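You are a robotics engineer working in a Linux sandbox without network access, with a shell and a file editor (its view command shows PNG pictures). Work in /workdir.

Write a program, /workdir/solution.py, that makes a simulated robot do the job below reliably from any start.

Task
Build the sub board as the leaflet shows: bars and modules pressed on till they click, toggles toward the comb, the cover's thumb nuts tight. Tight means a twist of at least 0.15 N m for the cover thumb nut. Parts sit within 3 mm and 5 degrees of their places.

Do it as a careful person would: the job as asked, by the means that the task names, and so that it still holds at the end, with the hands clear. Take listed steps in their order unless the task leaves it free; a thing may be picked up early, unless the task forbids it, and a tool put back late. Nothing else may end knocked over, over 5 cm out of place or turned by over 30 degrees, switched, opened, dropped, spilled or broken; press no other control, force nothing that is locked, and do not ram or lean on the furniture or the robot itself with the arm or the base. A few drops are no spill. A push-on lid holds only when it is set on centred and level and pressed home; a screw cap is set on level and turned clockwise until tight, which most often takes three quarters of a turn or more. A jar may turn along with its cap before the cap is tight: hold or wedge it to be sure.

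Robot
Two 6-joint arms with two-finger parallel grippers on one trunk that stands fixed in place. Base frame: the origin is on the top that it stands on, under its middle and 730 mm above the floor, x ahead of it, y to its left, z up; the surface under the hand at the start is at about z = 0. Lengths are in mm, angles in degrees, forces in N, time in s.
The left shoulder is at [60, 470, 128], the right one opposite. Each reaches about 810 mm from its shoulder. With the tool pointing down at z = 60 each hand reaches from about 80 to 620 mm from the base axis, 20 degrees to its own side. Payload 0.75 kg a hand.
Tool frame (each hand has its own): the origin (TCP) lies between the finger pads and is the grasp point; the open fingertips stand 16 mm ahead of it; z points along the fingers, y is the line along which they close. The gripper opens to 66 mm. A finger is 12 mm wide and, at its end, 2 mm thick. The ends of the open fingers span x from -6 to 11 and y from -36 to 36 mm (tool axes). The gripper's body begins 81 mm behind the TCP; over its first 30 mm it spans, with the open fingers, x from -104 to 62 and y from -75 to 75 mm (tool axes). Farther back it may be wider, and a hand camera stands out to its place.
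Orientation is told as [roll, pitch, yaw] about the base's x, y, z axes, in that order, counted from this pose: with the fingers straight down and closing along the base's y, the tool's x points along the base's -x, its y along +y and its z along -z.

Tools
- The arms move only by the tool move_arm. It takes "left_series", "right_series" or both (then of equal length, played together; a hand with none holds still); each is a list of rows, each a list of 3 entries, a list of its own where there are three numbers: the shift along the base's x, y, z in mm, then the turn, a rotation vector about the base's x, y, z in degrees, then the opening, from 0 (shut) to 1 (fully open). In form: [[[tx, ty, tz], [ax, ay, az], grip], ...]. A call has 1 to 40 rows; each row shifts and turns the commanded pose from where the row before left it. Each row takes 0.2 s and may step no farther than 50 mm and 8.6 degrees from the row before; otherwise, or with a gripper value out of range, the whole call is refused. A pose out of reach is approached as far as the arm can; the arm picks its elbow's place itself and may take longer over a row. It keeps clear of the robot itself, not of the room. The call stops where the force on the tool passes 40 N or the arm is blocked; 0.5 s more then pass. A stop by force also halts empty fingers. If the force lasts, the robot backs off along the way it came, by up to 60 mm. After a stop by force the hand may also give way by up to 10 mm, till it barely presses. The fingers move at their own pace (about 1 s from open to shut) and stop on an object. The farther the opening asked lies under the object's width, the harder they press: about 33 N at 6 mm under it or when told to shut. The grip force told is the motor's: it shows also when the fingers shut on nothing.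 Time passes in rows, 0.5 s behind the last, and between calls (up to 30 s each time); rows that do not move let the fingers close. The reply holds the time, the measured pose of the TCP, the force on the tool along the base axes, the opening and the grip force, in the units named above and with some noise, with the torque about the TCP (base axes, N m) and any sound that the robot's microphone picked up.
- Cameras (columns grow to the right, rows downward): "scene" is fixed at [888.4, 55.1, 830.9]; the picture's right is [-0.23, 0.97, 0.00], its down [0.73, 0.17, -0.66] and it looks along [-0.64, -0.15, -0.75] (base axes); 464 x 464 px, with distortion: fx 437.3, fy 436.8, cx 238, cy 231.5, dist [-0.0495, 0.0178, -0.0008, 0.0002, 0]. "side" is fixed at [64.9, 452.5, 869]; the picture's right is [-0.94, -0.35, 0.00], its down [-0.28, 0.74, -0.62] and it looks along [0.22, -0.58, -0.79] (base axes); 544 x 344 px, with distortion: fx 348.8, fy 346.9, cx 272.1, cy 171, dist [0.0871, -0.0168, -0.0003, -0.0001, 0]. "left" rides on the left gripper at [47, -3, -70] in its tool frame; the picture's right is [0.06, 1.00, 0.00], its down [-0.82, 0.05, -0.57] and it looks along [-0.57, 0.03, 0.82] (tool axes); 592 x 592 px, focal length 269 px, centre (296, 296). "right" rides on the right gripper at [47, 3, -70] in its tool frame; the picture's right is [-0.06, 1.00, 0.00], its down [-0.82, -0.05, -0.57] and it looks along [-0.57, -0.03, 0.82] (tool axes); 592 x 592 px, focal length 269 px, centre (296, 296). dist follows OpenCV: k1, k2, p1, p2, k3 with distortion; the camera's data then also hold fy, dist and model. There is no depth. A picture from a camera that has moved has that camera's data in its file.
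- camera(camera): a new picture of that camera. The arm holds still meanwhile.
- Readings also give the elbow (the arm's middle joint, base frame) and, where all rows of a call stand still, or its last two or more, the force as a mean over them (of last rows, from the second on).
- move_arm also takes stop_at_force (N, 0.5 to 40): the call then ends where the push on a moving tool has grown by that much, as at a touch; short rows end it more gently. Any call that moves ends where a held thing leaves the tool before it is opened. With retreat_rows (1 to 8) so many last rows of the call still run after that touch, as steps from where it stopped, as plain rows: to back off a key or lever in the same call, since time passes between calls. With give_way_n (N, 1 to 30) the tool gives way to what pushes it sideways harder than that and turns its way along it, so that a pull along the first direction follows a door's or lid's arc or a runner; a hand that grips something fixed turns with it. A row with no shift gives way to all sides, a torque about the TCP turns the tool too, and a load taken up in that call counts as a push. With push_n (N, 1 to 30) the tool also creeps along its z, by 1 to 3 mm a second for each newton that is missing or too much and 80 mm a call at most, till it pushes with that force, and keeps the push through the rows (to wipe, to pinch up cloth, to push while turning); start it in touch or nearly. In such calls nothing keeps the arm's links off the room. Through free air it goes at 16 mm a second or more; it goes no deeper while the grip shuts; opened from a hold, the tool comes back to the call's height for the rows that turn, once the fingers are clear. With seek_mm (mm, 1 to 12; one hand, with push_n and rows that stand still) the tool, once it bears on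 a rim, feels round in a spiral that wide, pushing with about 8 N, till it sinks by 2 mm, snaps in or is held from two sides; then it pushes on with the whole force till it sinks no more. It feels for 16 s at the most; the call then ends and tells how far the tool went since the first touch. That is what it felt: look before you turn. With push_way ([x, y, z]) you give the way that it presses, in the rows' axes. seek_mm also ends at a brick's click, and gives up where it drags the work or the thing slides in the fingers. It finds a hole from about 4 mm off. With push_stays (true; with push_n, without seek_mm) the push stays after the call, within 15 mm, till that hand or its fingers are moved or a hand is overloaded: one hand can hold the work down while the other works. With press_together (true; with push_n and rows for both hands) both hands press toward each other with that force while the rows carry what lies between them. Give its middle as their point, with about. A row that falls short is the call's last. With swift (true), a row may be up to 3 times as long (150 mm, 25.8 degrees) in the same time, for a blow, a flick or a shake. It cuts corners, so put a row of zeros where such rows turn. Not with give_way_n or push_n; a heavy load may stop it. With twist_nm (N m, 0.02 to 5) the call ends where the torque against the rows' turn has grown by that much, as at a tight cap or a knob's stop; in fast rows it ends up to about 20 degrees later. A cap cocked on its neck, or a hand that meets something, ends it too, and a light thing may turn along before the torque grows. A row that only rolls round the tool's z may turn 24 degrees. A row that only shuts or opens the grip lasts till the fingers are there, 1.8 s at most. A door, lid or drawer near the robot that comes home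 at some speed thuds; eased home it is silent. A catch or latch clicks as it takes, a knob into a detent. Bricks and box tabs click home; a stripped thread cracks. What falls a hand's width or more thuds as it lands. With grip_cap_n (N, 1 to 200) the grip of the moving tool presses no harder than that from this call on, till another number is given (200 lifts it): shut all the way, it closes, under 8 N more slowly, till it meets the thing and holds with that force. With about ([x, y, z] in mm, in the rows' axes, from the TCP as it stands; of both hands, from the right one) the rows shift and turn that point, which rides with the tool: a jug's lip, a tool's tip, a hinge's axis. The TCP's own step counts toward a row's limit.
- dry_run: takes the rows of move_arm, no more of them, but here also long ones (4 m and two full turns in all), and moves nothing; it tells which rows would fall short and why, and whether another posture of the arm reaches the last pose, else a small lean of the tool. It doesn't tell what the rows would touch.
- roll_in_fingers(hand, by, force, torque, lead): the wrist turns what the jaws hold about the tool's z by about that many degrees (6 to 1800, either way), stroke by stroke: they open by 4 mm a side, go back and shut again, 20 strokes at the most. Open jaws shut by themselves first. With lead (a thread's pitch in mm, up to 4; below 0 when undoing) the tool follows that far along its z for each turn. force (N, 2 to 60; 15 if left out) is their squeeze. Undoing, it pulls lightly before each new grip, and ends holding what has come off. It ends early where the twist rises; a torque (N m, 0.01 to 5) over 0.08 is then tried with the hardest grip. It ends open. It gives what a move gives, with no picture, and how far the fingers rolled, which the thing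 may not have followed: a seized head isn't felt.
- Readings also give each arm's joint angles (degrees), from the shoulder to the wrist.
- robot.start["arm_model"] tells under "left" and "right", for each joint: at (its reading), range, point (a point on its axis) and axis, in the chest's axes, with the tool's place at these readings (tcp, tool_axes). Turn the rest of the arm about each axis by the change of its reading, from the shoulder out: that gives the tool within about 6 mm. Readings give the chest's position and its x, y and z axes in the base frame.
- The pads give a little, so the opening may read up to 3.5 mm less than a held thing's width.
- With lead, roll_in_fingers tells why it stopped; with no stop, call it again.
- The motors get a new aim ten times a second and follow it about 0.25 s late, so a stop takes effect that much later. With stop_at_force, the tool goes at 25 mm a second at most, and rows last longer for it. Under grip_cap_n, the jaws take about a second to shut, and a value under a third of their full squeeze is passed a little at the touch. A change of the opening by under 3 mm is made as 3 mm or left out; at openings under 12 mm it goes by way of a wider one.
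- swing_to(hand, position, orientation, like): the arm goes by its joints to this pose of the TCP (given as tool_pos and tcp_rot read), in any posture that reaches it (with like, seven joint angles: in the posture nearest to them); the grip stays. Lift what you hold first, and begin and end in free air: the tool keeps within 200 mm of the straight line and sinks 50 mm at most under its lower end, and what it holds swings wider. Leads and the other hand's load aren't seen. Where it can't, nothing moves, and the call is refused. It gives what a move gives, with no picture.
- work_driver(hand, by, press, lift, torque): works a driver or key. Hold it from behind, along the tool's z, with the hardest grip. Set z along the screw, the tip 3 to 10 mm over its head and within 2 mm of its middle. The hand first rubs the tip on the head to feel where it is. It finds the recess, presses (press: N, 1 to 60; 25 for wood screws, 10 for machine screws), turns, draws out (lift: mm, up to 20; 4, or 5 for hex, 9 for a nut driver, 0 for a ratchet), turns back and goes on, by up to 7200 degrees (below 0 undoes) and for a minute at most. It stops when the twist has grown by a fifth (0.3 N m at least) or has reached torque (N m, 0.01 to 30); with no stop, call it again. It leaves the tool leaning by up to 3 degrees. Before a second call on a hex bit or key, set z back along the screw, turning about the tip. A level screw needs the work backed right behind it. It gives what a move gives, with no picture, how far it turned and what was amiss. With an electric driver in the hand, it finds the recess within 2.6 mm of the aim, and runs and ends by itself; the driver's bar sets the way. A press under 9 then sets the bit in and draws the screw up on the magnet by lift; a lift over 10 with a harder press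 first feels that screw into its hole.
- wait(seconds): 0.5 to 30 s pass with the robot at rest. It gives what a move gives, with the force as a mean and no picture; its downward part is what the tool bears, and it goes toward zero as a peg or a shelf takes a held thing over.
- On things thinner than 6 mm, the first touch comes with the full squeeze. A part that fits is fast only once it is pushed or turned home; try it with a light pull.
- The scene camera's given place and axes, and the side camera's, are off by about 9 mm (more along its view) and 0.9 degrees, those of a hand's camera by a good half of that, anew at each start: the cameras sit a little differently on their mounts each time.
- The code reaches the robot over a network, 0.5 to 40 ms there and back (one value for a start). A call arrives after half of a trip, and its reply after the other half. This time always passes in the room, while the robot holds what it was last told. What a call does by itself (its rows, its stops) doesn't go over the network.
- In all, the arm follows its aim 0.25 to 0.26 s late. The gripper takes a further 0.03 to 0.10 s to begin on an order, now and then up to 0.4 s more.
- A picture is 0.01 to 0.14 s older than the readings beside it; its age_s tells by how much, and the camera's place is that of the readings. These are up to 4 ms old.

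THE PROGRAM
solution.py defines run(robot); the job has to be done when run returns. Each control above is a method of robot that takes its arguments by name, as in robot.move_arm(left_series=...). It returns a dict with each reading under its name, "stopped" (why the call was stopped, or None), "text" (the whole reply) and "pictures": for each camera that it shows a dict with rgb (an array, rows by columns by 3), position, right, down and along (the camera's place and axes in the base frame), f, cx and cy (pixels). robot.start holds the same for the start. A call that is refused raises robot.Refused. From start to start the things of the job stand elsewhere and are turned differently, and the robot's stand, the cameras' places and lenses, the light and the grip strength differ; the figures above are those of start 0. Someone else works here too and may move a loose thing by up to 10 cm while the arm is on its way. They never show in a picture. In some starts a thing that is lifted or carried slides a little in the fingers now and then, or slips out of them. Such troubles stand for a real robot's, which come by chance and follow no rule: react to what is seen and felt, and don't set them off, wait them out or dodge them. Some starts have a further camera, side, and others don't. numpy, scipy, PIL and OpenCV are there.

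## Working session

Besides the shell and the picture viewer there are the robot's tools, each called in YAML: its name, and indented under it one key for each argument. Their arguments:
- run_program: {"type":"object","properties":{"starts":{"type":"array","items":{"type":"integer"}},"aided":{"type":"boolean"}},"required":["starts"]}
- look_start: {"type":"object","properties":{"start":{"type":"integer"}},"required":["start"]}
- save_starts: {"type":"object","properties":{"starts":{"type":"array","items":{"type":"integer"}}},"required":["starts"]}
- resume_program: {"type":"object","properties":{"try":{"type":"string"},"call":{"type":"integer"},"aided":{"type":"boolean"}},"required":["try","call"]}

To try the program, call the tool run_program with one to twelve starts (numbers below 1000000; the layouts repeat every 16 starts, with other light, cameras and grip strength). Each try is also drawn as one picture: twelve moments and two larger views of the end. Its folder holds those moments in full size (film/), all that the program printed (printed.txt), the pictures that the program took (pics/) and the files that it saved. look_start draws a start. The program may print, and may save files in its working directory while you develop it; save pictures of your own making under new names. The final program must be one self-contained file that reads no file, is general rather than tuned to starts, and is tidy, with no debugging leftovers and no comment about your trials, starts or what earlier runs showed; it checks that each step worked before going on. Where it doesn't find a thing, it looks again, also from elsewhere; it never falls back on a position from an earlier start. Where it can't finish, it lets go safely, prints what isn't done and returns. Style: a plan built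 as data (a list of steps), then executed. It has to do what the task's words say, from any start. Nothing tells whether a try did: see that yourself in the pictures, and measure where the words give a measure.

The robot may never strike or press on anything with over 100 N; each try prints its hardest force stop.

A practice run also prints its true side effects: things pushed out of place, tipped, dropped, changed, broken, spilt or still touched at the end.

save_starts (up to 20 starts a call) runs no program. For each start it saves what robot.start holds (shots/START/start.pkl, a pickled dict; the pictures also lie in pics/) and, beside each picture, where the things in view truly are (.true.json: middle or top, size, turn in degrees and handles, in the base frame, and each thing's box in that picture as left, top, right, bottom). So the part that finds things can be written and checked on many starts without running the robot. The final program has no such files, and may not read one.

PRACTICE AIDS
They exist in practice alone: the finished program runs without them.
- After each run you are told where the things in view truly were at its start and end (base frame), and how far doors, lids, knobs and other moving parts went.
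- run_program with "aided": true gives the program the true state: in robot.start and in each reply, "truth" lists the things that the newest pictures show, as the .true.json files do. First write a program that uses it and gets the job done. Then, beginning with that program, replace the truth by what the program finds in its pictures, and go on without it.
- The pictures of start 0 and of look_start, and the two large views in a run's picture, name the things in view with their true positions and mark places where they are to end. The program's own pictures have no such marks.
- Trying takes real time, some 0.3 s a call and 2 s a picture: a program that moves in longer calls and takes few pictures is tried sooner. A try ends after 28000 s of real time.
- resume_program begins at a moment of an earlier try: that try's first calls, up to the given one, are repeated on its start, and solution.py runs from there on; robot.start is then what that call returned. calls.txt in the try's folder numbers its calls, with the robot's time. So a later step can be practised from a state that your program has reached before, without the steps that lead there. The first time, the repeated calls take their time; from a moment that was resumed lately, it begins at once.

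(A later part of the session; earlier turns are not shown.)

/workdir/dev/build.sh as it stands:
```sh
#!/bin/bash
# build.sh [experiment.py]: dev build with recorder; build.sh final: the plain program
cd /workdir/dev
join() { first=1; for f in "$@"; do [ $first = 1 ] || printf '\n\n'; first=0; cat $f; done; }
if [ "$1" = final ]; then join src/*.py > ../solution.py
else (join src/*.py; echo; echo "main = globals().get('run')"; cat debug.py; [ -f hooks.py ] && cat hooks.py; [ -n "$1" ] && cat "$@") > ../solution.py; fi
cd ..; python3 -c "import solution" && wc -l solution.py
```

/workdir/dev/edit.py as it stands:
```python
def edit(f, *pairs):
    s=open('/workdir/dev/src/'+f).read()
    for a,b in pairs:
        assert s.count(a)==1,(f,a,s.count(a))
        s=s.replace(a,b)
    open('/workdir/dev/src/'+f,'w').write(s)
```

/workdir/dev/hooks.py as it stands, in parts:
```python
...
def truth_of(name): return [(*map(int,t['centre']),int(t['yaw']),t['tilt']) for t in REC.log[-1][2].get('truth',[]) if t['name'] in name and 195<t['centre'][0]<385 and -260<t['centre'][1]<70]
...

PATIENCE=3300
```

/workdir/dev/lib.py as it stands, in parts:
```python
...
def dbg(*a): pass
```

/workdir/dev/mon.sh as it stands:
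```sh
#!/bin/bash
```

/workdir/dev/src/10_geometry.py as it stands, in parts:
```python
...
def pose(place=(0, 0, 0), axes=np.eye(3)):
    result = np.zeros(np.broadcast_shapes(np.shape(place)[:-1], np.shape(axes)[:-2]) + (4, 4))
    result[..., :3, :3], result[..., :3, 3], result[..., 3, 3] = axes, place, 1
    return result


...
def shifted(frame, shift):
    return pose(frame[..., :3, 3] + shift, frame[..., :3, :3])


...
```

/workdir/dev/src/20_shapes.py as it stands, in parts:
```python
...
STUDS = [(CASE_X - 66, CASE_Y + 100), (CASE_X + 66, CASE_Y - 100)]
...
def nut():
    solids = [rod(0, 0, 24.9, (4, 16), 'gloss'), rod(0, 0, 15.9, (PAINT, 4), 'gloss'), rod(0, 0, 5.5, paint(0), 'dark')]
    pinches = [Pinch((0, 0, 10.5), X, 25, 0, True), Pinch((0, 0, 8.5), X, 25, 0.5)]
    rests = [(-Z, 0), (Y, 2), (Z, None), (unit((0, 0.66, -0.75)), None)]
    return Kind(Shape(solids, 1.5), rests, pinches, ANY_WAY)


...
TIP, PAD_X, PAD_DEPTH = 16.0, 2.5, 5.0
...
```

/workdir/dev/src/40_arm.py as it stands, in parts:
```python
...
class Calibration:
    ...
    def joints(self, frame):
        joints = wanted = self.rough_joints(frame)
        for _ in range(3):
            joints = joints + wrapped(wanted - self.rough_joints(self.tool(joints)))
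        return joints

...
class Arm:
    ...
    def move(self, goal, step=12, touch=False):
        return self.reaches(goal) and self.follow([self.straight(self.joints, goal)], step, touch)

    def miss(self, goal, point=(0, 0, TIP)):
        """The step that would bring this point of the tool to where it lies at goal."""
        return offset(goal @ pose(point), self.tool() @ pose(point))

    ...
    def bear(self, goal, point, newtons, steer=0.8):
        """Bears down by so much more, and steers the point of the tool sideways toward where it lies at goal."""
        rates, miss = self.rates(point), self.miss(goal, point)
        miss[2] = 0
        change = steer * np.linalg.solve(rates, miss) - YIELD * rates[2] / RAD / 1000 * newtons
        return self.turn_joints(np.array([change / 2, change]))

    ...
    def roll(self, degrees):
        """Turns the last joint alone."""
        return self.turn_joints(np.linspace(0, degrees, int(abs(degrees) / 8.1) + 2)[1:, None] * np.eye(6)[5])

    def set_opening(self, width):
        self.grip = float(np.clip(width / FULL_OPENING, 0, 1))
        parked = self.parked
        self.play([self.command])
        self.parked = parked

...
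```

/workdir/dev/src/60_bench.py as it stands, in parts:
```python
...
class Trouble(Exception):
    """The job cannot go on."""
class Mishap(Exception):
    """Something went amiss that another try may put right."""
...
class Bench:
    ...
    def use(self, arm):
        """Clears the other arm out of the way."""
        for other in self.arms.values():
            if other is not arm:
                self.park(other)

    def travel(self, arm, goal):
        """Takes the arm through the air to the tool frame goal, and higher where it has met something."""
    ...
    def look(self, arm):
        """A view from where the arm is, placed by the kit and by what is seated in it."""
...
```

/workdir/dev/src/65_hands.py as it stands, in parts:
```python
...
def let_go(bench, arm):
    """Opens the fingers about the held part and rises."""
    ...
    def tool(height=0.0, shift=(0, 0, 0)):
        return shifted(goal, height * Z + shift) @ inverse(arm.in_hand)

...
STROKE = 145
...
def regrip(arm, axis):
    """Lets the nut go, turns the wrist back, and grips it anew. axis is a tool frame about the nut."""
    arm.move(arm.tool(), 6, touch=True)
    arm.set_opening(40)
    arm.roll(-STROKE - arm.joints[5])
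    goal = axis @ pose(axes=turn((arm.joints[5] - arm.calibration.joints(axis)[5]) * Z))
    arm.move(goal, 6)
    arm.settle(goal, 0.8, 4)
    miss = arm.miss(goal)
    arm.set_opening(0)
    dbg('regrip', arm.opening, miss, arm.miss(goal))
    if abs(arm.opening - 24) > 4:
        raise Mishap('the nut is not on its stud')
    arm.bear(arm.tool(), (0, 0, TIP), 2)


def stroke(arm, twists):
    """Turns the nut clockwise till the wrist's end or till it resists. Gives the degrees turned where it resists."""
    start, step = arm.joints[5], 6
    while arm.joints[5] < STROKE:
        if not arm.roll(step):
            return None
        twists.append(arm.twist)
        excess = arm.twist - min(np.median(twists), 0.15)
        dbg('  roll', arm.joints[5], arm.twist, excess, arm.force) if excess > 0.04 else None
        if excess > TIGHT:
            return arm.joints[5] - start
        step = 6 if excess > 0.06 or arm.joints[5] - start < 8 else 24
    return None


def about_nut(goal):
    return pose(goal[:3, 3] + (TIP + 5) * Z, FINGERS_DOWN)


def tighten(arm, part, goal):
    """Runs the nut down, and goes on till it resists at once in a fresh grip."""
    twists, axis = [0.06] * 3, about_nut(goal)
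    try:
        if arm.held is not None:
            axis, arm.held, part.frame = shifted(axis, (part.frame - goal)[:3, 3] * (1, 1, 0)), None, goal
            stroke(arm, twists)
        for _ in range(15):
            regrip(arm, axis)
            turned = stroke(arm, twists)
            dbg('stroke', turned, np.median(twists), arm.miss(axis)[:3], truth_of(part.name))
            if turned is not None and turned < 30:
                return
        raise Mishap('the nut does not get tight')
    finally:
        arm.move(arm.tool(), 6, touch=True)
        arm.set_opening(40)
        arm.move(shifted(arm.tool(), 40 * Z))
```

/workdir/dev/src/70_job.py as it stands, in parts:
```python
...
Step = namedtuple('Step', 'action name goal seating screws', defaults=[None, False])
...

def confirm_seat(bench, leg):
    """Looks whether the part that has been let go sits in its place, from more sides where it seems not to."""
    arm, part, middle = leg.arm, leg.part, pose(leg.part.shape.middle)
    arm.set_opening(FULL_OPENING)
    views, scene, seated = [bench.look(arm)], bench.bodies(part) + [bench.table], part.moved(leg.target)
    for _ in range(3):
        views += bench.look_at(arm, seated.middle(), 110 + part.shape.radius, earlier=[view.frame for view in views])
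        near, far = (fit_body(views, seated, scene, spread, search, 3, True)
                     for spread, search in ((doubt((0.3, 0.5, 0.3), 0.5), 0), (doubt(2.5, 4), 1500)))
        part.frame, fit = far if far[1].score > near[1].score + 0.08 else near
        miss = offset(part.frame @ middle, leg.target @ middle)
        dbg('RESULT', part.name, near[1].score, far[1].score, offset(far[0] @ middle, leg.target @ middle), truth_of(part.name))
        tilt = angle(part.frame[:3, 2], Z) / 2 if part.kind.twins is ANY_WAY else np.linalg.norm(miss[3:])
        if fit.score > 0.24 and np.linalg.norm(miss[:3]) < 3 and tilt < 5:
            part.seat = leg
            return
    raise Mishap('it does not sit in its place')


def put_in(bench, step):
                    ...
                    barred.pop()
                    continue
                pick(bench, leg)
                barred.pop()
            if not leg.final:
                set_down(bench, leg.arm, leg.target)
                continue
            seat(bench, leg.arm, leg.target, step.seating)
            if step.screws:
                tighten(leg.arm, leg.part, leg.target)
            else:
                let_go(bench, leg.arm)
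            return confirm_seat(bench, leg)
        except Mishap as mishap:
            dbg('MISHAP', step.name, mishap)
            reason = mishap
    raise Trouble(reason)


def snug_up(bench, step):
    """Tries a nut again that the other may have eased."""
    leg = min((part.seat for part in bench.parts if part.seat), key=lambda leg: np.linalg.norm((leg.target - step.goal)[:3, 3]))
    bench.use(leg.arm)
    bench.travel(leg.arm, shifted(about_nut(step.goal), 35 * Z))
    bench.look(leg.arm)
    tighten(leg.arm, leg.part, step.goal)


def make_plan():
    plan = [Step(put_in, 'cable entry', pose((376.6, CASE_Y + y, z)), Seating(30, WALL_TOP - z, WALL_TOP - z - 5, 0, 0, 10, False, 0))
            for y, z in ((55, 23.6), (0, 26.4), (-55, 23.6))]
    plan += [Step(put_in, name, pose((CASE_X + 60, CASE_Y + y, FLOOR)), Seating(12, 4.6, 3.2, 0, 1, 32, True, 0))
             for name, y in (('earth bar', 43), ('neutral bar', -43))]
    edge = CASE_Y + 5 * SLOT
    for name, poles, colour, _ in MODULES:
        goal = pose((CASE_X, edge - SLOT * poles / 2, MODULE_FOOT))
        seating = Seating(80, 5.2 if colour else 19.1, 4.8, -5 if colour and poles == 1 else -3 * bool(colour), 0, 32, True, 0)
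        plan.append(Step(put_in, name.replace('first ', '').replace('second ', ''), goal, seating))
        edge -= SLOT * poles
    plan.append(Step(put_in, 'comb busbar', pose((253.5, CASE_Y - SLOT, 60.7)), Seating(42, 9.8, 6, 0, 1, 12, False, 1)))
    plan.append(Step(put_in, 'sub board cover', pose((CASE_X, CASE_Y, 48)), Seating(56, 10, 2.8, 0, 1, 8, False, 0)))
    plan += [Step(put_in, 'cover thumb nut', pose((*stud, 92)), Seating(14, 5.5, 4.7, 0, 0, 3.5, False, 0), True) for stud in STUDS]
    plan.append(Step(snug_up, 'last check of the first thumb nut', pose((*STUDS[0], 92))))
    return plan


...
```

View /workdir/v/a.png

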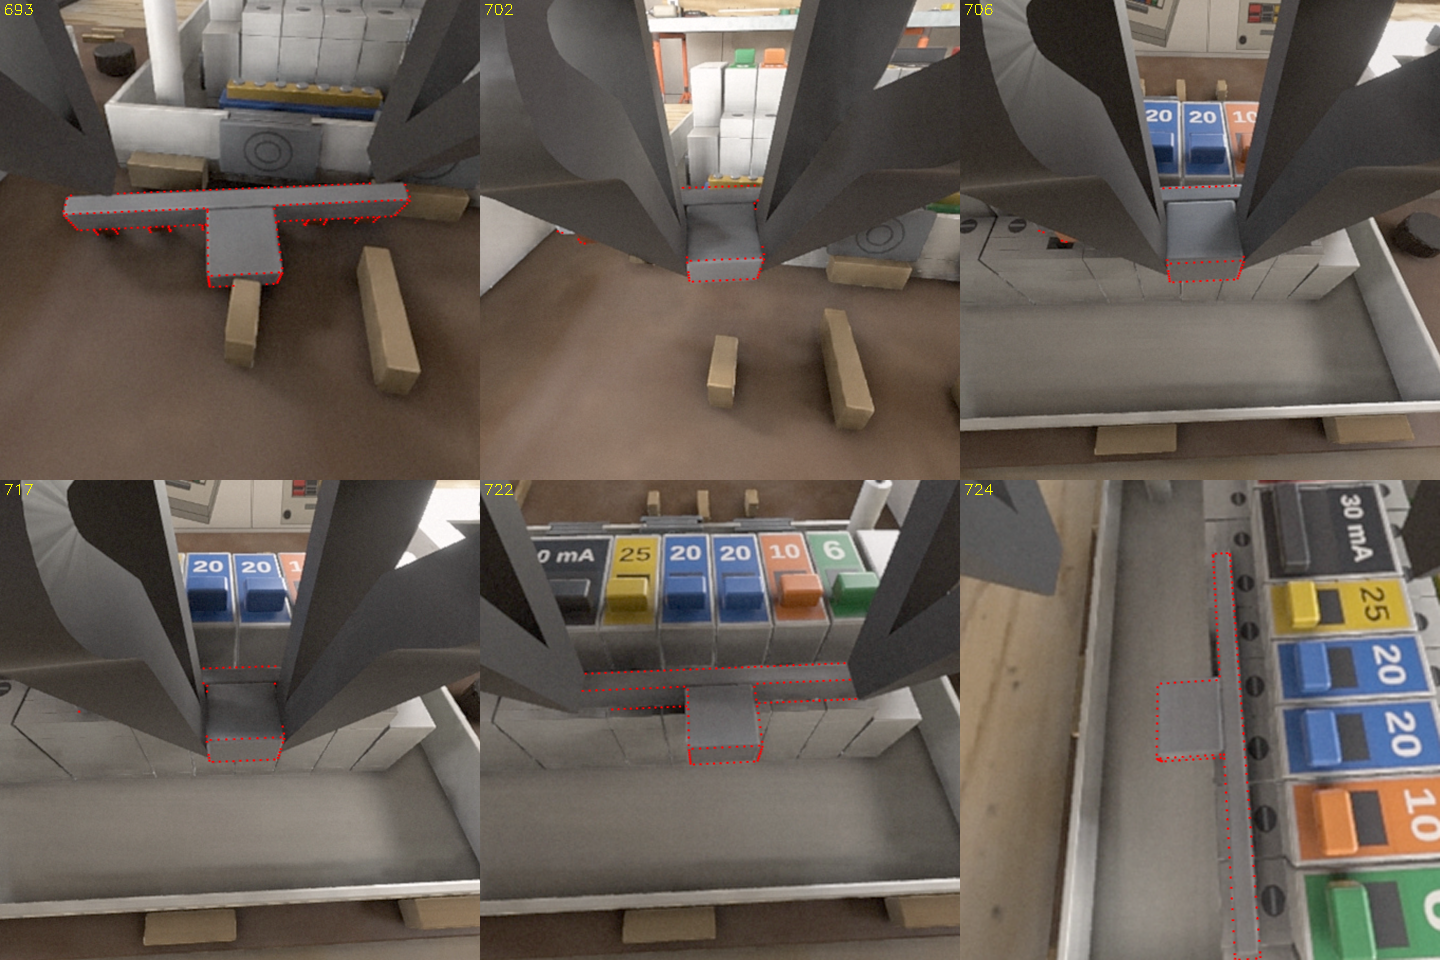

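```bash
cd /workdir/dev; python3 - <<'E'
from edit import edit
edit('70_job.py',
('''def confirm_seat(bench, leg):
    """Looks whether the part that has been let go sits in its place, from more sides where it seems not to."""
''','''def confirm_seat(bench, leg, fast):
    """Looks whether the part that has been let go sits in its place, from more sides where it seems not to.

    A part that is fast is not torn out again for a near miss."""
'''),
('''        if fit.score > 0.24 and np.linalg.norm(miss[:3]) < 3 and tilt < 5:
            part.seat = leg
            return
    raise Mishap('it does not sit in its place')
''','''        distance = np.linalg.norm([*miss[:2], max(miss[2], 0)]) if fit.score > 0.18 else np.inf
        if distance < 3 and tilt < 5:
            break
    else:
        if not fast or distance > 8:
            raise Mishap('it does not sit in its place')
        print(f'The {part.name} is fast, but seems to sit {distance:.0f} mm and {tilt:.0f} degrees off its place.')
    part.seat = leg
'''),
('''            if step.screws:
                tighten(leg.arm, leg.part, leg.target)
            else:
                let_go(bench, leg.arm)
            return confirm_seat(bench, leg)
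''','''            if step.screws:
                return confirm_seat(bench, leg, tighten(leg.arm, leg.target))
            let_go(bench, leg.arm)
            return confirm_seat(bench, leg, step.seating.clicks)
'''),
('''    bench.use(leg.arm)
    bench.travel(leg.arm, shifted(about_nut(step.goal), 35 * Z))
    bench.look(leg.arm)
    tighten(leg.arm, leg.part, step.goal)
''','''    bench.use(leg.arm)
    for _ in range(2):
        with contextlib.suppress(Mishap):
            bench.travel(leg.arm, shifted(about_nut(step.goal), 35 * Z))
            bench.look(leg.arm)
            if tighten(leg.arm, step.goal):
                return
    raise Trouble('the nut does not get tight')
'''),
("""    plan.append(Step(snug_up, 'last check of the first thumb nut', pose((*STUDS[0], 92))))
""","""    plan += [Step(snug_up, 'last turn of a thumb nut', pose((*stud, 92))) for stud in STUDS]
"""))
edit('65_hands.py',
('''    """Lets the nut go, turns the wrist back, and grips it anew. axis is a tool frame about the nut."""''',
 '''    """Lets the nut go, turns the wrist back, and grips it anew about the tool frame axis. Tells whether it is there."""'''),
('''    if abs(arm.opening - 24) > 4:
        raise Mishap('the nut is not on its stud')
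    arm.bear(arm.tool(), (0, 0, TIP), 2)
''','''    return abs(arm.opening - 24) < 4
'''),
('''def tighten(arm, part, goal):
    """Runs the nut down, and goes on till it resists at once in a fresh grip."""
    twists, axis = [0.06] * 3, about_nut(goal)
    try:
        if arm.held is not None:
            axis, arm.held, part.frame = shifted(axis, (part.frame - goal)[:3, 3] * (1, 1, 0)), None, goal
            stroke(arm, twists)
        for _ in range(15):
            regrip(arm, axis)
            turned = stroke(arm, twists)
            dbg('stroke', turned, np.median(twists), arm.miss(axis)[:3], truth_of(part.name))
            if turned is not None and turned < 30:
                return
        raise Mishap('the nut does not get tight')
    finally:
        arm.move(arm.tool(), 6, touch=True)
        arm.set_opening(40)
        arm.move(shifted(arm.tool(), 40 * Z))
''','''def tighten(arm, goal):
    """Runs the nut down till it resists at once in a fresh grip, and rises. Tells whether it is tight."""
    twists, axis, tight = [0.06] * 3, about_nut(goal), False
    if arm.held is not None:
        axis = shifted(axis, (arm.held.frame - goal)[:3, 3] * (1, 1, 0))
        arm.held.frame, arm.held = goal, None
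        stroke(arm, twists)
    for _ in range(15):
        if tight or not regrip(arm, axis):
            break
        arm.bear(arm.tool(), (0, 0, TIP), 2)
        tight = stroke(arm, twists) < 30
        dbg('stroke', tight, np.median(twists), twists[-1], arm.miss(axis)[:3], truth_of('cover thumb nut'))
    arm.move(arm.tool(), 6, touch=True)
    arm.set_opening(40)
    arm.move(shifted(arm.tool(), 40 * Z))
    return tight
'''),
('''    """Turns the nut clockwise till the wrist's end or till it resists. Gives the degrees turned where it resists."""
    start, step = arm.joints[5], 6
    while arm.joints[5] < STROKE:
        if not arm.roll(step):
            return None
''','''    """Turns the nut clockwise till the wrist's end. Gives the degrees after which it resisted, if it did."""
    start, step = arm.joints[5], 6
    while arm.joints[5] < STROKE and arm.roll(step):
'''),
('''        step = 6 if excess > 0.06 or arm.joints[5] - start < 8 else 24
    return None
''','''        step = 6 if excess > 0.06 or arm.joints[5] - start < 8 else 24
    return np.inf
'''))
E
grep -n "truth_of" hooks.py; ./build.sh; python3 t12.py 1 2>&1 | tail -20
```

```text
2:def truth_of(name): return [(*map(int,t['centre']),int(t['yaw']),t['tilt']) for t in REC.log[-1][2].get('truth',[]) if t['name'] in name and 195<t['centre'][0]<385 and -260<t['centre'][1]<70]
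2359 solution.py
layout 1
Traceback (most recent call last):
  File "/workdir/dev/t12.py", line 16, in <module>
    out.append('%s%s p%d %d>%d %s'%('' if st.name in p.name else 'MOVE '+p.name+' ',leg.arm.side[0],[q is leg.pinch for q in p.kind.pinches].index(True),angle(a[:3,2],-Z),angle(c[:3,2],-Z),'G' if leg.final else carry(tg,p.shape.middle).round().astype(int)[:2]))
                                                                                                          ^^^^^^^^^
AttributeError: 'Leg' object has no attribute 'pinch'
```

```bash
cd /workdir/dev; sed -i 's/\[q is leg.pinch for q in p.kind.pinches\].index(True)/leg.row/' t12.py; python3 t12.py 1 2>&1 | tail -20 | cut -c1-150; for r in 1 2 7 10 11 12 13 15; do tail -1 ../runs/021_start$r/log.txt; ls -la --time-style=full-iso ../runs/021_start$r/log.txt | cut -c24-70; done
```

```text
layout 1
  neutral bar  r p296 30>60 [ 120 -240] | r p14 44>45 [ 120 -140] | r p1 0>0 G
[1505] cpu 1237.70
t 43702 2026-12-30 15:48:57.726062484 +0000 ../
[1067] cpu 169.44
t 36747 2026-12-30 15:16:55.168212877 +0000 ../
[1314] cpu 297.37
t 46620 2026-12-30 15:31:03.186593771 +0000 ../
[1261] cpu 211.77
t 44930 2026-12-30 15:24:41.492626572 +0000 ../
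[1456] cpu 377.05
t 62807 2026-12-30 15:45:52.840742594 +0000 ../
[1315] cpu 352.83
t 64902 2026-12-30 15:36:16.978768998 +0000 ../
[1195] cpu 194.41
t 39893 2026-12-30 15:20:01.673721720 +0000 ../
[1210] cpu 208.56
t 43054 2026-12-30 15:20:20.059795405 +0000 ../
```

```bash
cd /workdir/dev; free -m; cat mon.sh; sed -i 's/^PATIENCE=3300/PATIENCE=3600/' hooks.py; ./build.sh; (nohup bash -c 'for i in $(seq 1 60); do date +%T; free -m | sed -n 2p; ps -eo rss,cmd --sort=-rss | head -3 | cut -c1-100; sleep 30; done' > /tmp/mon.txt 2>&1 &) ; sleep 1; cat /tmp/mon.txt
```

```text
               total        used        free      shared  buff/cache   available
Mem:            3984         376        3458          13         387        3608
Swap:              0           0           0
#!/bin/bash
2359 solution.py
18:33:21
Mem:            3984         426        3403          13         392        3557
  RSS CMD
14496 /process_api --firecracker-init --addr 0.0.0.0:2024 --max-ws-buffer-size 32768 --block-local-c
```

run_program:
  starts: [1012,1014,1016,1017,1022,1009,1019,1020,1008,1011]

```text
start 1012: the program ran to its end; ended at 1967 s after 1288 calls; force stops 1, the hardest at 44 N; side effects: none; picture: runs/022_start1012/film.png
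truly, at the start (base frame, mm): comb busbar middle [426.0, -113.0, 30.0], turned -90.0 degrees; cable entry middle [126.0, -358.0, 12.0], turned 158.0 degrees; cable entry middle [234.0, -241.0, 27.0], turned 175.0 degrees; cable entry middle [226.0, -498.0, 27.0], turned -48.0 degrees; sub board cover middle [408.0, -373.0, 43.0], turned -90.0 degrees; main switch middle [526.0, 196.0, 28.0], turned 0.0 degrees; earth leakage breaker middle [408.0, 112.0, 55.0], turned -90.0 degrees; twenty five amp breaker middle [263.0, 152.0, 55.0], turned -90.0 degrees; twenty amp breaker middle [263.0, 277.0, 55.0], turned -90.0 degrees; twenty amp breaker middle [263.0, 87.0, 55.0], turned -90.0 degrees; ten amp breaker middle [408.0, 272.0, 55.0], turned -90.0 degrees; six amp breaker middle [263.0, 215.0, 55.0], turned -90.0 degrees; blank module middle [448.0, 37.0, 51.0], turned -90.0 degrees; earth bar middle [471.0, -197.0, 22.0], turned 171.0 degrees; neutral bar middle [473.0, -114.0, 22.0], turned -94.0 degrees; cover thumb nut middle [136.0, -309.0, 9.0], turned 89.0 degrees
truly, at the end (base frame, mm): comb busbar middle [242.0, -112.0, 74.0], turned -90.0 degrees; cable entry middle [376.0, -148.0, 37.0], turned -90.0 degrees; cable entry middle [376.0, -39.0, 37.0], turned -90.0 degrees; cable entry middle [376.0, -93.0, 38.0], turned 90.0 degrees; sub board cover middle [286.0, -92.0, 76.0], turned -90.0 degrees; main switch middle [287.0, -21.0, 62.0], turned -90.0 degrees; earth leakage breaker middle [287.0, -57.0, 62.0], turned -90.0 degrees; twenty five amp breaker middle [287.0, -84.0, 62.0], turned -90.0 degrees; twenty amp breaker middle [287.0, -102.0, 62.0], turned -90.0 degrees; twenty amp breaker middle [287.0, -120.0, 62.0], turned -90.0 degrees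; ten amp breaker middle [287.0, -138.0, 62.0], turned -90.0 degrees; six amp breaker middle [287.0, -156.0, 62.0], turned -90.0 degrees; blank module middle [287.0, -174.0, 58.0], turned -90.0 degrees; earth bar middle [348.0, -50.0, 34.0], turned 90.0 degrees; neutral bar middle [348.0, -136.0, 34.0], turned 90.0 degrees; cover thumb nut middle [353.0, -193.0, 100.0], turned 64.0 degrees

start 1014: the program ran to its end; ended at 2149 s after 1395 calls; force stops 0; side effects: none; picture: runs/022_start1014/film.png
truly, at the start (base frame, mm): comb busbar middle [465.0, -110.0, 22.0], turned -86.0 degrees; cable entry middle [152.0, -198.0, 12.0], turned -130.0 degrees; cable entry middle [162.0, -268.0, 12.0], turned -86.0 degrees; cable entry middle [198.0, -408.0, 27.0], turned -52.0 degrees; sub board cover middle [444.0, -428.0, 43.0], turned -3.0 degrees; main switch middle [475.0, 185.0, 33.0], turned 53.0 degrees; earth leakage breaker middle [408.0, 112.0, 55.0], turned -90.0 degrees; twenty five amp breaker middle [263.0, 152.0, 55.0], turned -90.0 degrees; twenty amp breaker middle [263.0, 277.0, 55.0], turned -90.0 degrees; twenty amp breaker middle [263.0, 87.0, 55.0], turned -90.0 degrees; ten amp breaker middle [408.0, 272.0, 55.0], turned -90.0 degrees; six amp breaker middle [263.0, 215.0, 55.0], turned -90.0 degrees; blank module middle [448.0, 37.0, 51.0], turned -90.0 degrees; earth bar middle [441.0, -208.0, 22.0], turned -31.0 degrees; neutral bar middle [472.0, -13.0, 22.0], turned 33.0 degrees; cover thumb nut middle [274.0, -271.0, 24.0], turned 4.0 degrees
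truly, at the end (base frame, mm): comb busbar middle [243.0, -111.0, 74.0], turned -90.0 degrees; cable entry middle [377.0, -38.0, 37.0], turned -90.0 degrees; cable entry middle [376.0, -92.0, 38.0], turned -90.0 degrees; cable entry middle [376.0, -147.0, 37.0], turned -90.0 degrees; sub board cover middle [287.0, -94.0, 76.0], turned 90.0 degrees; main switch middle [287.0, -21.0, 62.0], turned -90.0 degrees; earth leakage breaker middle [287.0, -57.0, 62.0], turned -90.0 degrees; twenty five amp breaker middle [288.0, -84.0, 62.0], turned -90.0 degrees; twenty amp breaker middle [287.0, -102.0, 63.0], turned -90.0 degrees; twenty amp breaker middle [288.0, -120.0, 62.0], turned -90.0 degrees; ten amp breaker middle [287.0, -138.0, 62.0], turned -90.0 degrees; six amp breaker middle [288.0, -156.0, 63.0], turned -90.0 degrees; blank module middle [287.0, -174.0, 58.0], turned -90.0 degrees; earth bar middle [348.0, -50.0, 34.0], turned 90.0 degrees; neutral bar middle [348.0, -136.0, 34.0], turned 90.0 degrees; cover thumb nut middle [221.0, 7.0, 98.0], turned -2.0 degrees

start 1016: the program ran to its end; ended at 1940 s after 1251 calls; force stops 0; side effects: none; picture: runs/022_start1016/film.png
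truly, at the start (base frame, mm): comb busbar middle [426.0, -113.0, 30.0], turned -90.0 degrees; cable entry middle [151.0, -260.0, 12.0], turned -13.0 degrees; cable entry middle [199.0, -272.0, 27.0], turned -65.0 degrees; cable entry middle [196.0, -493.0, 27.0], turned 1.0 degrees; sub board cover middle [394.0, -363.0, 43.0], turned 89.0 degrees; main switch middle [408.0, 197.0, 55.0], turned -90.0 degrees; earth leakage breaker middle [408.0, 112.0, 55.0], turned -90.0 degrees; twenty five amp breaker middle [263.0, 152.0, 55.0], turned -90.0 degrees; twenty amp breaker middle [263.0, 277.0, 55.0], turned -90.0 degrees; twenty amp breaker middle [263.0, 87.0, 55.0], turned -90.0 degrees; ten amp breaker middle [408.0, 272.0, 55.0], turned -90.0 degrees; six amp breaker middle [263.0, 215.0, 55.0], turned -90.0 degrees; blank module middle [448.0, 37.0, 51.0], turned -90.0 degrees; earth bar middle [483.0, -156.0, 28.0], turned -90.0 degrees; neutral bar middle [483.0, -70.0, 28.0], turned -90.0 degrees; cover thumb nut middle [155.0, -150.0, 9.0], turned -148.0 degrees
truly, at the end (base frame, mm): comb busbar middle [242.0, -110.0, 73.0], turned -90.0 degrees; cable entry middle [376.0, -93.0, 38.0], turned 90.0 degrees; cable entry middle [376.0, -37.0, 37.0], turned -90.0 degrees; cable entry middle [377.0, -147.0, 37.0], turned 90.0 degrees; sub board cover middle [286.0, -94.0, 76.0], turned 90.0 degrees; main switch middle [287.0, -20.0, 62.0], turned -90.0 degrees; earth leakage breaker middle [287.0, -57.0, 62.0], turned -90.0 degrees; twenty five amp breaker middle [287.0, -84.0, 62.0], turned -90.0 degrees; twenty amp breaker middle [287.0, -102.0, 62.0], turned -90.0 degrees; twenty amp breaker middle [287.0, -120.0, 62.0], turned -90.0 degrees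; ten amp breaker middle [288.0, -138.0, 62.0], turned -90.0 degrees; six amp breaker middle [287.0, -156.0, 62.0], turned -90.0 degrees; blank module middle [287.0, -174.0, 58.0], turned -90.0 degrees; earth bar middle [348.0, -50.0, 34.0], turned -90.0 degrees; neutral bar middle [348.0, -136.0, 34.0], turned -90.0 degrees; cover thumb nut middle [353.0, -193.0, 100.0], turned -156.0 degrees

start 1017: the program ran to its end; ended at 431 s after 210 calls; force stops 0; side effects: none; picture: runs/022_start1017/film.png
truly, at the start (base frame, mm): comb busbar middle [427.0, -113.0, 30.0], turned -90.0 degrees; cable entry middle [158.0, -272.0, 12.0], turned 57.0 degrees; cable entry middle [165.0, -361.0, 6.0], turned 115.0 degrees; cable entry middle [264.0, -449.0, 27.0], turned -34.0 degrees; sub board cover middle [441.0, -431.0, 41.0], turned 179.0 degrees; main switch middle [492.0, 185.0, 33.0], turned -11.0 degrees; earth leakage breaker middle [408.0, 112.0, 55.0], turned -90.0 degrees; twenty five amp breaker middle [263.0, 152.0, 55.0], turned -90.0 degrees; twenty amp breaker middle [263.0, 277.0, 55.0], turned -90.0 degrees; twenty amp breaker middle [263.0, 87.0, 55.0], turned -90.0 degrees; ten amp breaker middle [408.0, 272.0, 55.0], turned -90.0 degrees; six amp breaker middle [263.0, 215.0, 55.0], turned -90.0 degrees; blank module middle [448.0, 37.0, 51.0], turned -90.0 degrees; earth bar middle [442.0, -287.0, 22.0], turned -35.0 degrees; neutral bar middle [449.0, -20.0, 22.0], turned 148.0 degrees; cover thumb nut middle [221.0, -271.0, 24.0], turned 127.0 degrees
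truly, at the end (base frame, mm): comb busbar middle [427.0, -113.0, 30.0], turned -90.0 degrees; cable entry middle [377.0, -38.0, 35.0], turned 90.0 degrees; cable entry middle [300.0, -280.0, 21.0], turned -90.0 degrees; cable entry middle [376.0, -92.0, 38.0], turned 90.0 degrees; sub board cover middle [441.0, -431.0, 41.0], turned 179.0 degrees; main switch middle [492.0, 185.0, 33.0], turned -11.0 degrees; earth leakage breaker middle [408.0, 112.0, 55.0], turned -90.0 degrees; twenty five amp breaker middle [263.0, 152.0, 55.0], turned -90.0 degrees; twenty amp breaker middle [263.0, 277.0, 55.0], turned -90.0 degrees; twenty amp breaker middle [263.0, 87.0, 55.0], turned -90.0 degrees; ten amp breaker middle [408.0, 272.0, 55.0], turned -90.0 degrees; six amp breaker middle [263.0, 215.0, 55.0], turned -90.0 degrees; blank module middle [448.0, 37.0, 51.0], turned -90.0 degrees; earth bar middle [442.0, -287.0, 22.0], turned -35.0 degrees; neutral bar middle [449.0, -20.0, 22.0], turned 149.0 degrees; cover thumb nut middle [221.0, -271.0, 24.0], turned 127.0 degrees
Not done: cable entry, earth bar, neutral bar, main switch, earth leakage breaker, twenty five amp breaker, twenty amp breaker, twenty amp breaker, ten amp breaker, six amp breaker, blank module, comb busbar, sub board cover, cover thumb nut, cover thumb nut, last turn of a thumb nut, last turn of a thumb nut. Stopped at the first of them: it would not come to its place.

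start 1022: the program ran to its end; ended at 1844 s after 1218 calls; force stops 0; side effects: none; picture: runs/022_start1022/film.png
truly, at the start (base frame, mm): comb busbar middle [426.0, -113.0, 30.0], turned -90.0 degrees; cable entry middle [141.0, -162.0, 12.0], turned -82.0 degrees; cable entry middle [245.0, -344.0, 27.0], turned -49.0 degrees; cable entry middle [192.0, -485.0, 27.0], turned 67.0 degrees; sub board cover middle [460.0, -424.0, 43.0], turned 175.0 degrees; main switch middle [408.0, 197.0, 55.0], turned -90.0 degrees; earth leakage breaker middle [408.0, 112.0, 55.0], turned -90.0 degrees; twenty five amp breaker middle [263.0, 152.0, 55.0], turned -90.0 degrees; twenty amp breaker middle [263.0, 277.0, 55.0], turned -90.0 degrees; twenty amp breaker middle [263.0, 87.0, 55.0], turned -90.0 degrees; ten amp breaker middle [408.0, 272.0, 55.0], turned -90.0 degrees; six amp breaker middle [263.0, 215.0, 55.0], turned -90.0 degrees; blank module middle [448.0, 37.0, 51.0], turned -90.0 degrees; earth bar middle [483.0, -156.0, 28.0], turned -90.0 degrees; neutral bar middle [452.0, -33.0, 22.0], turned 11.0 degrees; cover thumb nut middle [153.0, -375.0, 9.0], turned 12.0 degrees
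truly, at the end (base frame, mm): comb busbar middle [242.0, -110.0, 74.0], turned -90.0 degrees; cable entry middle [376.0, -148.0, 37.0], turned -91.0 degrees; cable entry middle [376.0, -38.0, 37.0], turned 90.0 degrees; cable entry middle [376.0, -93.0, 38.0], turned 90.0 degrees; sub board cover middle [287.0, -92.0, 76.0], turned -90.0 degrees; main switch middle [287.0, -21.0, 62.0], turned -90.0 degrees; earth leakage breaker middle [287.0, -57.0, 62.0], turned -90.0 degrees; twenty five amp breaker middle [287.0, -84.0, 62.0], turned -90.0 degrees; twenty amp breaker middle [287.0, -102.0, 62.0], turned -90.0 degrees; twenty amp breaker middle [287.0, -120.0, 62.0], turned -90.0 degrees; ten amp breaker middle [287.0, -138.0, 62.0], turned -90.0 degrees; six amp breaker middle [287.0, -156.0, 62.0], turned -90.0 degrees; blank module middle [287.0, -174.0, 58.0], turned -90.0 degrees; earth bar middle [347.0, -50.0, 34.0], turned -90.0 degrees; neutral bar middle [347.0, -136.0, 34.0], turned -90.0 degrees; cover thumb nut middle [353.0, -193.0, 100.0], turned -1.0 degrees

start 1009: the program ran to its end; ended at 1648 s after 1115 calls; force stops 0; side effects: none; picture: runs/022_start1009/film.png
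truly, at the start (base frame, mm): comb busbar middle [435.0, -159.0, 29.0], turned -96.0 degrees; cable entry middle [132.0, -197.0, 12.0], turned -89.0 degrees; cable entry middle [163.0, -330.0, 12.0], turned 158.0 degrees; cable entry middle [237.0, -509.0, 27.0], turned 80.0 degrees; sub board cover middle [408.0, -373.0, 43.0], turned -90.0 degrees; main switch middle [496.0, 194.0, 33.0], turned 1.0 degrees; earth leakage breaker middle [408.0, 112.0, 55.0], turned -90.0 degrees; twenty five amp breaker middle [263.0, 152.0, 55.0], turned -90.0 degrees; twenty amp breaker middle [263.0, 277.0, 55.0], turned -90.0 degrees; twenty amp breaker middle [263.0, 87.0, 55.0], turned -90.0 degrees; ten amp breaker middle [408.0, 272.0, 55.0], turned -90.0 degrees; six amp breaker middle [263.0, 215.0, 55.0], turned -90.0 degrees; blank module middle [448.0, 37.0, 51.0], turned -90.0 degrees; earth bar middle [483.0, -156.0, 28.0], turned -90.0 degrees; neutral bar middle [437.0, -21.0, 22.0], turned 106.0 degrees; cover thumb nut middle [221.0, -257.0, 24.0], turned 48.0 degrees
truly, at the end (base frame, mm): comb busbar middle [242.0, -112.0, 74.0], turned -90.0 degrees; cable entry middle [376.0, -39.0, 37.0], turned -90.0 degrees; cable entry middle [375.0, -148.0, 37.0], turned -90.0 degrees; cable entry middle [376.0, -93.0, 38.0], turned -90.0 degrees; sub board cover middle [286.0, -93.0, 76.0], turned -90.0 degrees; main switch middle [287.0, -21.0, 62.0], turned -90.0 degrees; earth leakage breaker middle [287.0, -57.0, 62.0], turned -90.0 degrees; twenty five amp breaker middle [287.0, -84.0, 62.0], turned -90.0 degrees; twenty amp breaker middle [287.0, -102.0, 62.0], turned -90.0 degrees; twenty amp breaker middle [287.0, -120.0, 62.0], turned -90.0 degrees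; ten amp breaker middle [287.0, -138.0, 62.0], turned -90.0 degrees; six amp breaker middle [287.0, -156.0, 62.0], turned -90.0 degrees; blank module middle [287.0, -174.0, 58.0], turned -90.0 degrees; earth bar middle [347.0, -50.0, 34.0], turned -90.0 degrees; neutral bar middle [347.0, -136.0, 34.0], turned 90.0 degrees; cover thumb nut middle [353.0, -193.0, 100.0], turned -41.0 degrees

start 1019: the program ran to its end; ended at 2202 s after 1401 calls; force stops 0; side effects: none; picture: runs/022_start1019/film.png
truly, at the start (base frame, mm): comb busbar middle [427.0, -63.0, 30.0], turned -90.0 degrees; cable entry middle [161.0, -294.0, 6.0], turned -104.0 degrees; cable entry middle [233.0, -475.0, 20.0], turned 85.0 degrees; cable entry middle [190.0, -398.0, 27.0], turned -123.0 degrees; sub board cover middle [408.0, -323.0, 43.0], turned -90.0 degrees; main switch middle [502.0, 242.0, 33.0], turned 5.0 degrees; earth leakage breaker middle [408.0, 162.0, 55.0], turned -90.0 degrees; twenty five amp breaker middle [263.0, 202.0, 55.0], turned -90.0 degrees; twenty amp breaker middle [263.0, 327.0, 55.0], turned -90.0 degrees; twenty amp breaker middle [263.0, 137.0, 55.0], turned -90.0 degrees; ten amp breaker middle [408.0, 322.0, 55.0], turned -90.0 degrees; six amp breaker middle [263.0, 265.0, 55.0], turned -90.0 degrees; blank module middle [448.0, 87.0, 51.0], turned -90.0 degrees; earth bar middle [490.0, -43.0, 22.0], turned 85.0 degrees; neutral bar middle [462.0, 49.0, 22.0], turned 5.0 degrees; cover thumb nut middle [261.0, -205.0, 24.0], turned -28.0 degrees
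truly, at the end (base frame, mm): comb busbar middle [242.0, -61.0, 74.0], turned -90.0 degrees; cable entry middle [376.0, -44.0, 38.0], turned -90.0 degrees; cable entry middle [376.0, -98.0, 37.0], turned -90.0 degrees; cable entry middle [376.0, 11.0, 37.0], turned -90.0 degrees; sub board cover middle [286.0, -42.0, 76.0], turned -90.0 degrees; main switch middle [287.0, 29.0, 62.0], turned -90.0 degrees; earth leakage breaker middle [287.0, -8.0, 62.0], turned -90.0 degrees; twenty five amp breaker middle [287.0, -34.0, 62.0], turned -90.0 degrees; twenty amp breaker middle [287.0, -70.0, 62.0], turned -90.0 degrees; twenty amp breaker middle [287.0, -52.0, 62.0], turned -90.0 degrees; ten amp breaker middle [287.0, -88.0, 62.0], turned -90.0 degrees; six amp breaker middle [287.0, -106.0, 62.0], turned -90.0 degrees; blank module middle [287.0, -124.0, 58.0], turned -90.0 degrees; earth bar middle [348.0, 0.0, 34.0], turned 90.0 degrees; neutral bar middle [348.0, -86.0, 34.0], turned 90.0 degrees; cover thumb nut middle [221.0, 57.0, 98.0], turned -61.0 degrees

start 1020: the program ran to its end; ended at 1809 s after 1084 calls; force stops 0; side effects: none; picture: runs/022_start1020/film.png
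truly, at the start (base frame, mm): comb busbar middle [412.0, -69.0, 22.0], turned 91.0 degrees; cable entry middle [220.0, -248.0, 27.0], turned -127.0 degrees; cable entry middle [286.0, -383.0, 27.0], turned -29.0 degrees; cable entry middle [238.0, -403.0, 27.0], turned -67.0 degrees; sub board cover middle [463.0, -438.0, 40.0], turned -168.0 degrees; main switch middle [408.0, 197.0, 55.0], turned -90.0 degrees; earth leakage breaker middle [408.0, 112.0, 55.0], turned -90.0 degrees; twenty five amp breaker middle [263.0, 152.0, 55.0], turned -90.0 degrees; twenty amp breaker middle [263.0, 277.0, 55.0], turned -90.0 degrees; twenty amp breaker middle [263.0, 87.0, 55.0], turned -90.0 degrees; ten amp breaker middle [408.0, 272.0, 55.0], turned -90.0 degrees; six amp breaker middle [263.0, 215.0, 55.0], turned -90.0 degrees; blank module middle [448.0, 37.0, 51.0], turned -90.0 degrees; earth bar middle [483.0, -156.0, 28.0], turned -90.0 degrees; neutral bar middle [440.0, -274.0, 22.0], turned -22.0 degrees; cover thumb nut middle [141.0, -358.0, 9.0], turned -73.0 degrees
truly, at the end (base frame, mm): comb busbar middle [243.0, -112.0, 73.0], turned -90.0 degrees; cable entry middle [376.0, -38.0, 37.0], turned -90.0 degrees; cable entry middle [376.0, -93.0, 38.0], turned 90.0 degrees; cable entry middle [376.0, -148.0, 37.0], turned 90.0 degrees; sub board cover middle [286.0, -95.0, 76.0], turned -90.0 degrees; main switch middle [287.0, -21.0, 62.0], turned -90.0 degrees; earth leakage breaker middle [287.0, -57.0, 62.0], turned -90.0 degrees; twenty five amp breaker middle [287.0, -84.0, 62.0], turned -90.0 degrees; twenty amp breaker middle [287.0, -102.0, 62.0], turned -90.0 degrees; twenty amp breaker middle [287.0, -120.0, 62.0], turned -90.0 degrees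; ten amp breaker middle [287.0, -138.0, 62.0], turned -90.0 degrees; six amp breaker middle [287.0, -156.0, 62.0], turned -90.0 degrees; blank module middle [287.0, -174.0, 58.0], turned -90.0 degrees; earth bar middle [347.0, -51.0, 34.0], turned -90.0 degrees; neutral bar middle [347.0, -137.0, 34.0], turned 90.0 degrees; cover thumb nut middle [221.0, 7.0, 98.0], turned -83.0 degrees
Not done: cover thumb nut, last turn of a thumb nut, last turn of a thumb nut. Stopped at the first of them: the way is blocked.

start 1008: the program ran to its end; ended at 1835 s after 1217 calls; force stops 0; side effects: none; picture: runs/022_start1008/film.png
truly, at the start (base frame, mm): comb busbar middle [426.0, -113.0, 30.0], turned -90.0 degrees; cable entry middle [149.0, -305.0, 12.0], turned -32.0 degrees; cable entry middle [243.0, -320.0, 27.0], turned 101.0 degrees; cable entry middle [226.0, -472.0, 27.0], turned -3.0 degrees; sub board cover middle [408.0, -373.0, 43.0], turned -90.0 degrees; main switch middle [484.0, 183.0, 33.0], turned -83.0 degrees; earth leakage breaker middle [408.0, 112.0, 55.0], turned -90.0 degrees; twenty five amp breaker middle [263.0, 152.0, 55.0], turned -90.0 degrees; twenty amp breaker middle [263.0, 277.0, 55.0], turned -90.0 degrees; twenty amp breaker middle [263.0, 87.0, 55.0], turned -90.0 degrees; ten amp breaker middle [408.0, 272.0, 55.0], turned -90.0 degrees; six amp breaker middle [263.0, 215.0, 55.0], turned -90.0 degrees; blank module middle [448.0, 37.0, 51.0], turned -90.0 degrees; earth bar middle [479.0, -207.0, 22.0], turned 37.0 degrees; neutral bar middle [474.0, -29.0, 22.0], turned -9.0 degrees; cover thumb nut middle [226.0, -560.0, 9.0], turned 144.0 degrees
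truly, at the end (base frame, mm): comb busbar middle [242.0, -112.0, 74.0], turned -90.0 degrees; cable entry middle [376.0, -148.0, 37.0], turned -90.0 degrees; cable entry middle [376.0, -94.0, 38.0], turned 90.0 degrees; cable entry middle [376.0, -39.0, 37.0], turned 90.0 degrees; sub board cover middle [286.0, -94.0, 76.0], turned -90.0 degrees; main switch middle [288.0, -21.0, 62.0], turned -90.0 degrees; earth leakage breaker middle [288.0, -57.0, 62.0], turned -90.0 degrees; twenty five amp breaker middle [288.0, -84.0, 62.0], turned -90.0 degrees; twenty amp breaker middle [287.0, -102.0, 62.0], turned -90.0 degrees; twenty amp breaker middle [287.0, -120.0, 62.0], turned -90.0 degrees; ten amp breaker middle [287.0, -138.0, 62.0], turned -90.0 degrees; six amp breaker middle [287.0, -156.0, 62.0], turned -90.0 degrees; blank module middle [287.0, -174.0, 58.0], turned -90.0 degrees; earth bar middle [348.0, -50.0, 34.0], turned 90.0 degrees; neutral bar middle [348.0, -136.0, 34.0], turned 90.0 degrees; cover thumb nut middle [353.0, -193.0, 100.0], turned 114.0 degrees

start 1011: the program ran to its end; ended at 1744 s after 1172 calls; force stops 0; side effects: none; picture: runs/022_start1011/film.png
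truly, at the start (base frame, mm): comb busbar middle [426.0, -113.0, 30.0], turned -90.0 degrees; cable entry middle [188.0, -376.0, 27.0], turned -172.0 degrees; cable entry middle [134.0, -292.0, 12.0], turned -88.0 degrees; cable entry middle [196.0, -483.0, 27.0], turned -45.0 degrees; sub board cover middle [408.0, -373.0, 43.0], turned -90.0 degrees; main switch middle [488.0, 203.0, 33.0], turned 19.0 degrees; earth leakage breaker middle [408.0, 112.0, 55.0], turned -90.0 degrees; twenty five amp breaker middle [263.0, 152.0, 55.0], turned -90.0 degrees; twenty amp breaker middle [263.0, 277.0, 55.0], turned -90.0 degrees; twenty amp breaker middle [263.0, 87.0, 55.0], turned -90.0 degrees; ten amp breaker middle [408.0, 272.0, 55.0], turned -90.0 degrees; six amp breaker middle [263.0, 215.0, 55.0], turned -90.0 degrees; blank module middle [448.0, 37.0, 51.0], turned -90.0 degrees; earth bar middle [475.0, -160.0, 22.0], turned 106.0 degrees; neutral bar middle [483.0, -70.0, 28.0], turned -90.0 degrees; cover thumb nut middle [130.0, -340.0, 9.0], turned 16.0 degrees
truly, at the end (base frame, mm): comb busbar middle [243.0, -111.0, 74.0], turned -90.0 degrees; cable entry middle [377.0, -93.0, 38.0], turned -90.0 degrees; cable entry middle [376.0, -37.0, 37.0], turned -90.0 degrees; cable entry middle [377.0, -147.0, 37.0], turned 90.0 degrees; sub board cover middle [287.0, -94.0, 76.0], turned -90.0 degrees; main switch middle [287.0, -21.0, 62.0], turned -90.0 degrees; earth leakage breaker middle [288.0, -57.0, 62.0], turned -90.0 degrees; twenty five amp breaker middle [288.0, -83.0, 62.0], turned -90.0 degrees; twenty amp breaker middle [288.0, -101.0, 62.0], turned -90.0 degrees; twenty amp breaker middle [288.0, -119.0, 62.0], turned -90.0 degrees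; ten amp breaker middle [288.0, -137.0, 62.0], turned -90.0 degrees; six amp breaker middle [288.0, -155.0, 62.0], turned -90.0 degrees; blank module middle [288.0, -173.0, 58.0], turned -90.0 degrees; earth bar middle [348.0, -49.0, 34.0], turned 90.0 degrees; neutral bar middle [348.0, -135.0, 34.0], turned -90.0 degrees; cover thumb nut middle [353.0, -192.0, 100.0], turned -43.0 degrees
```

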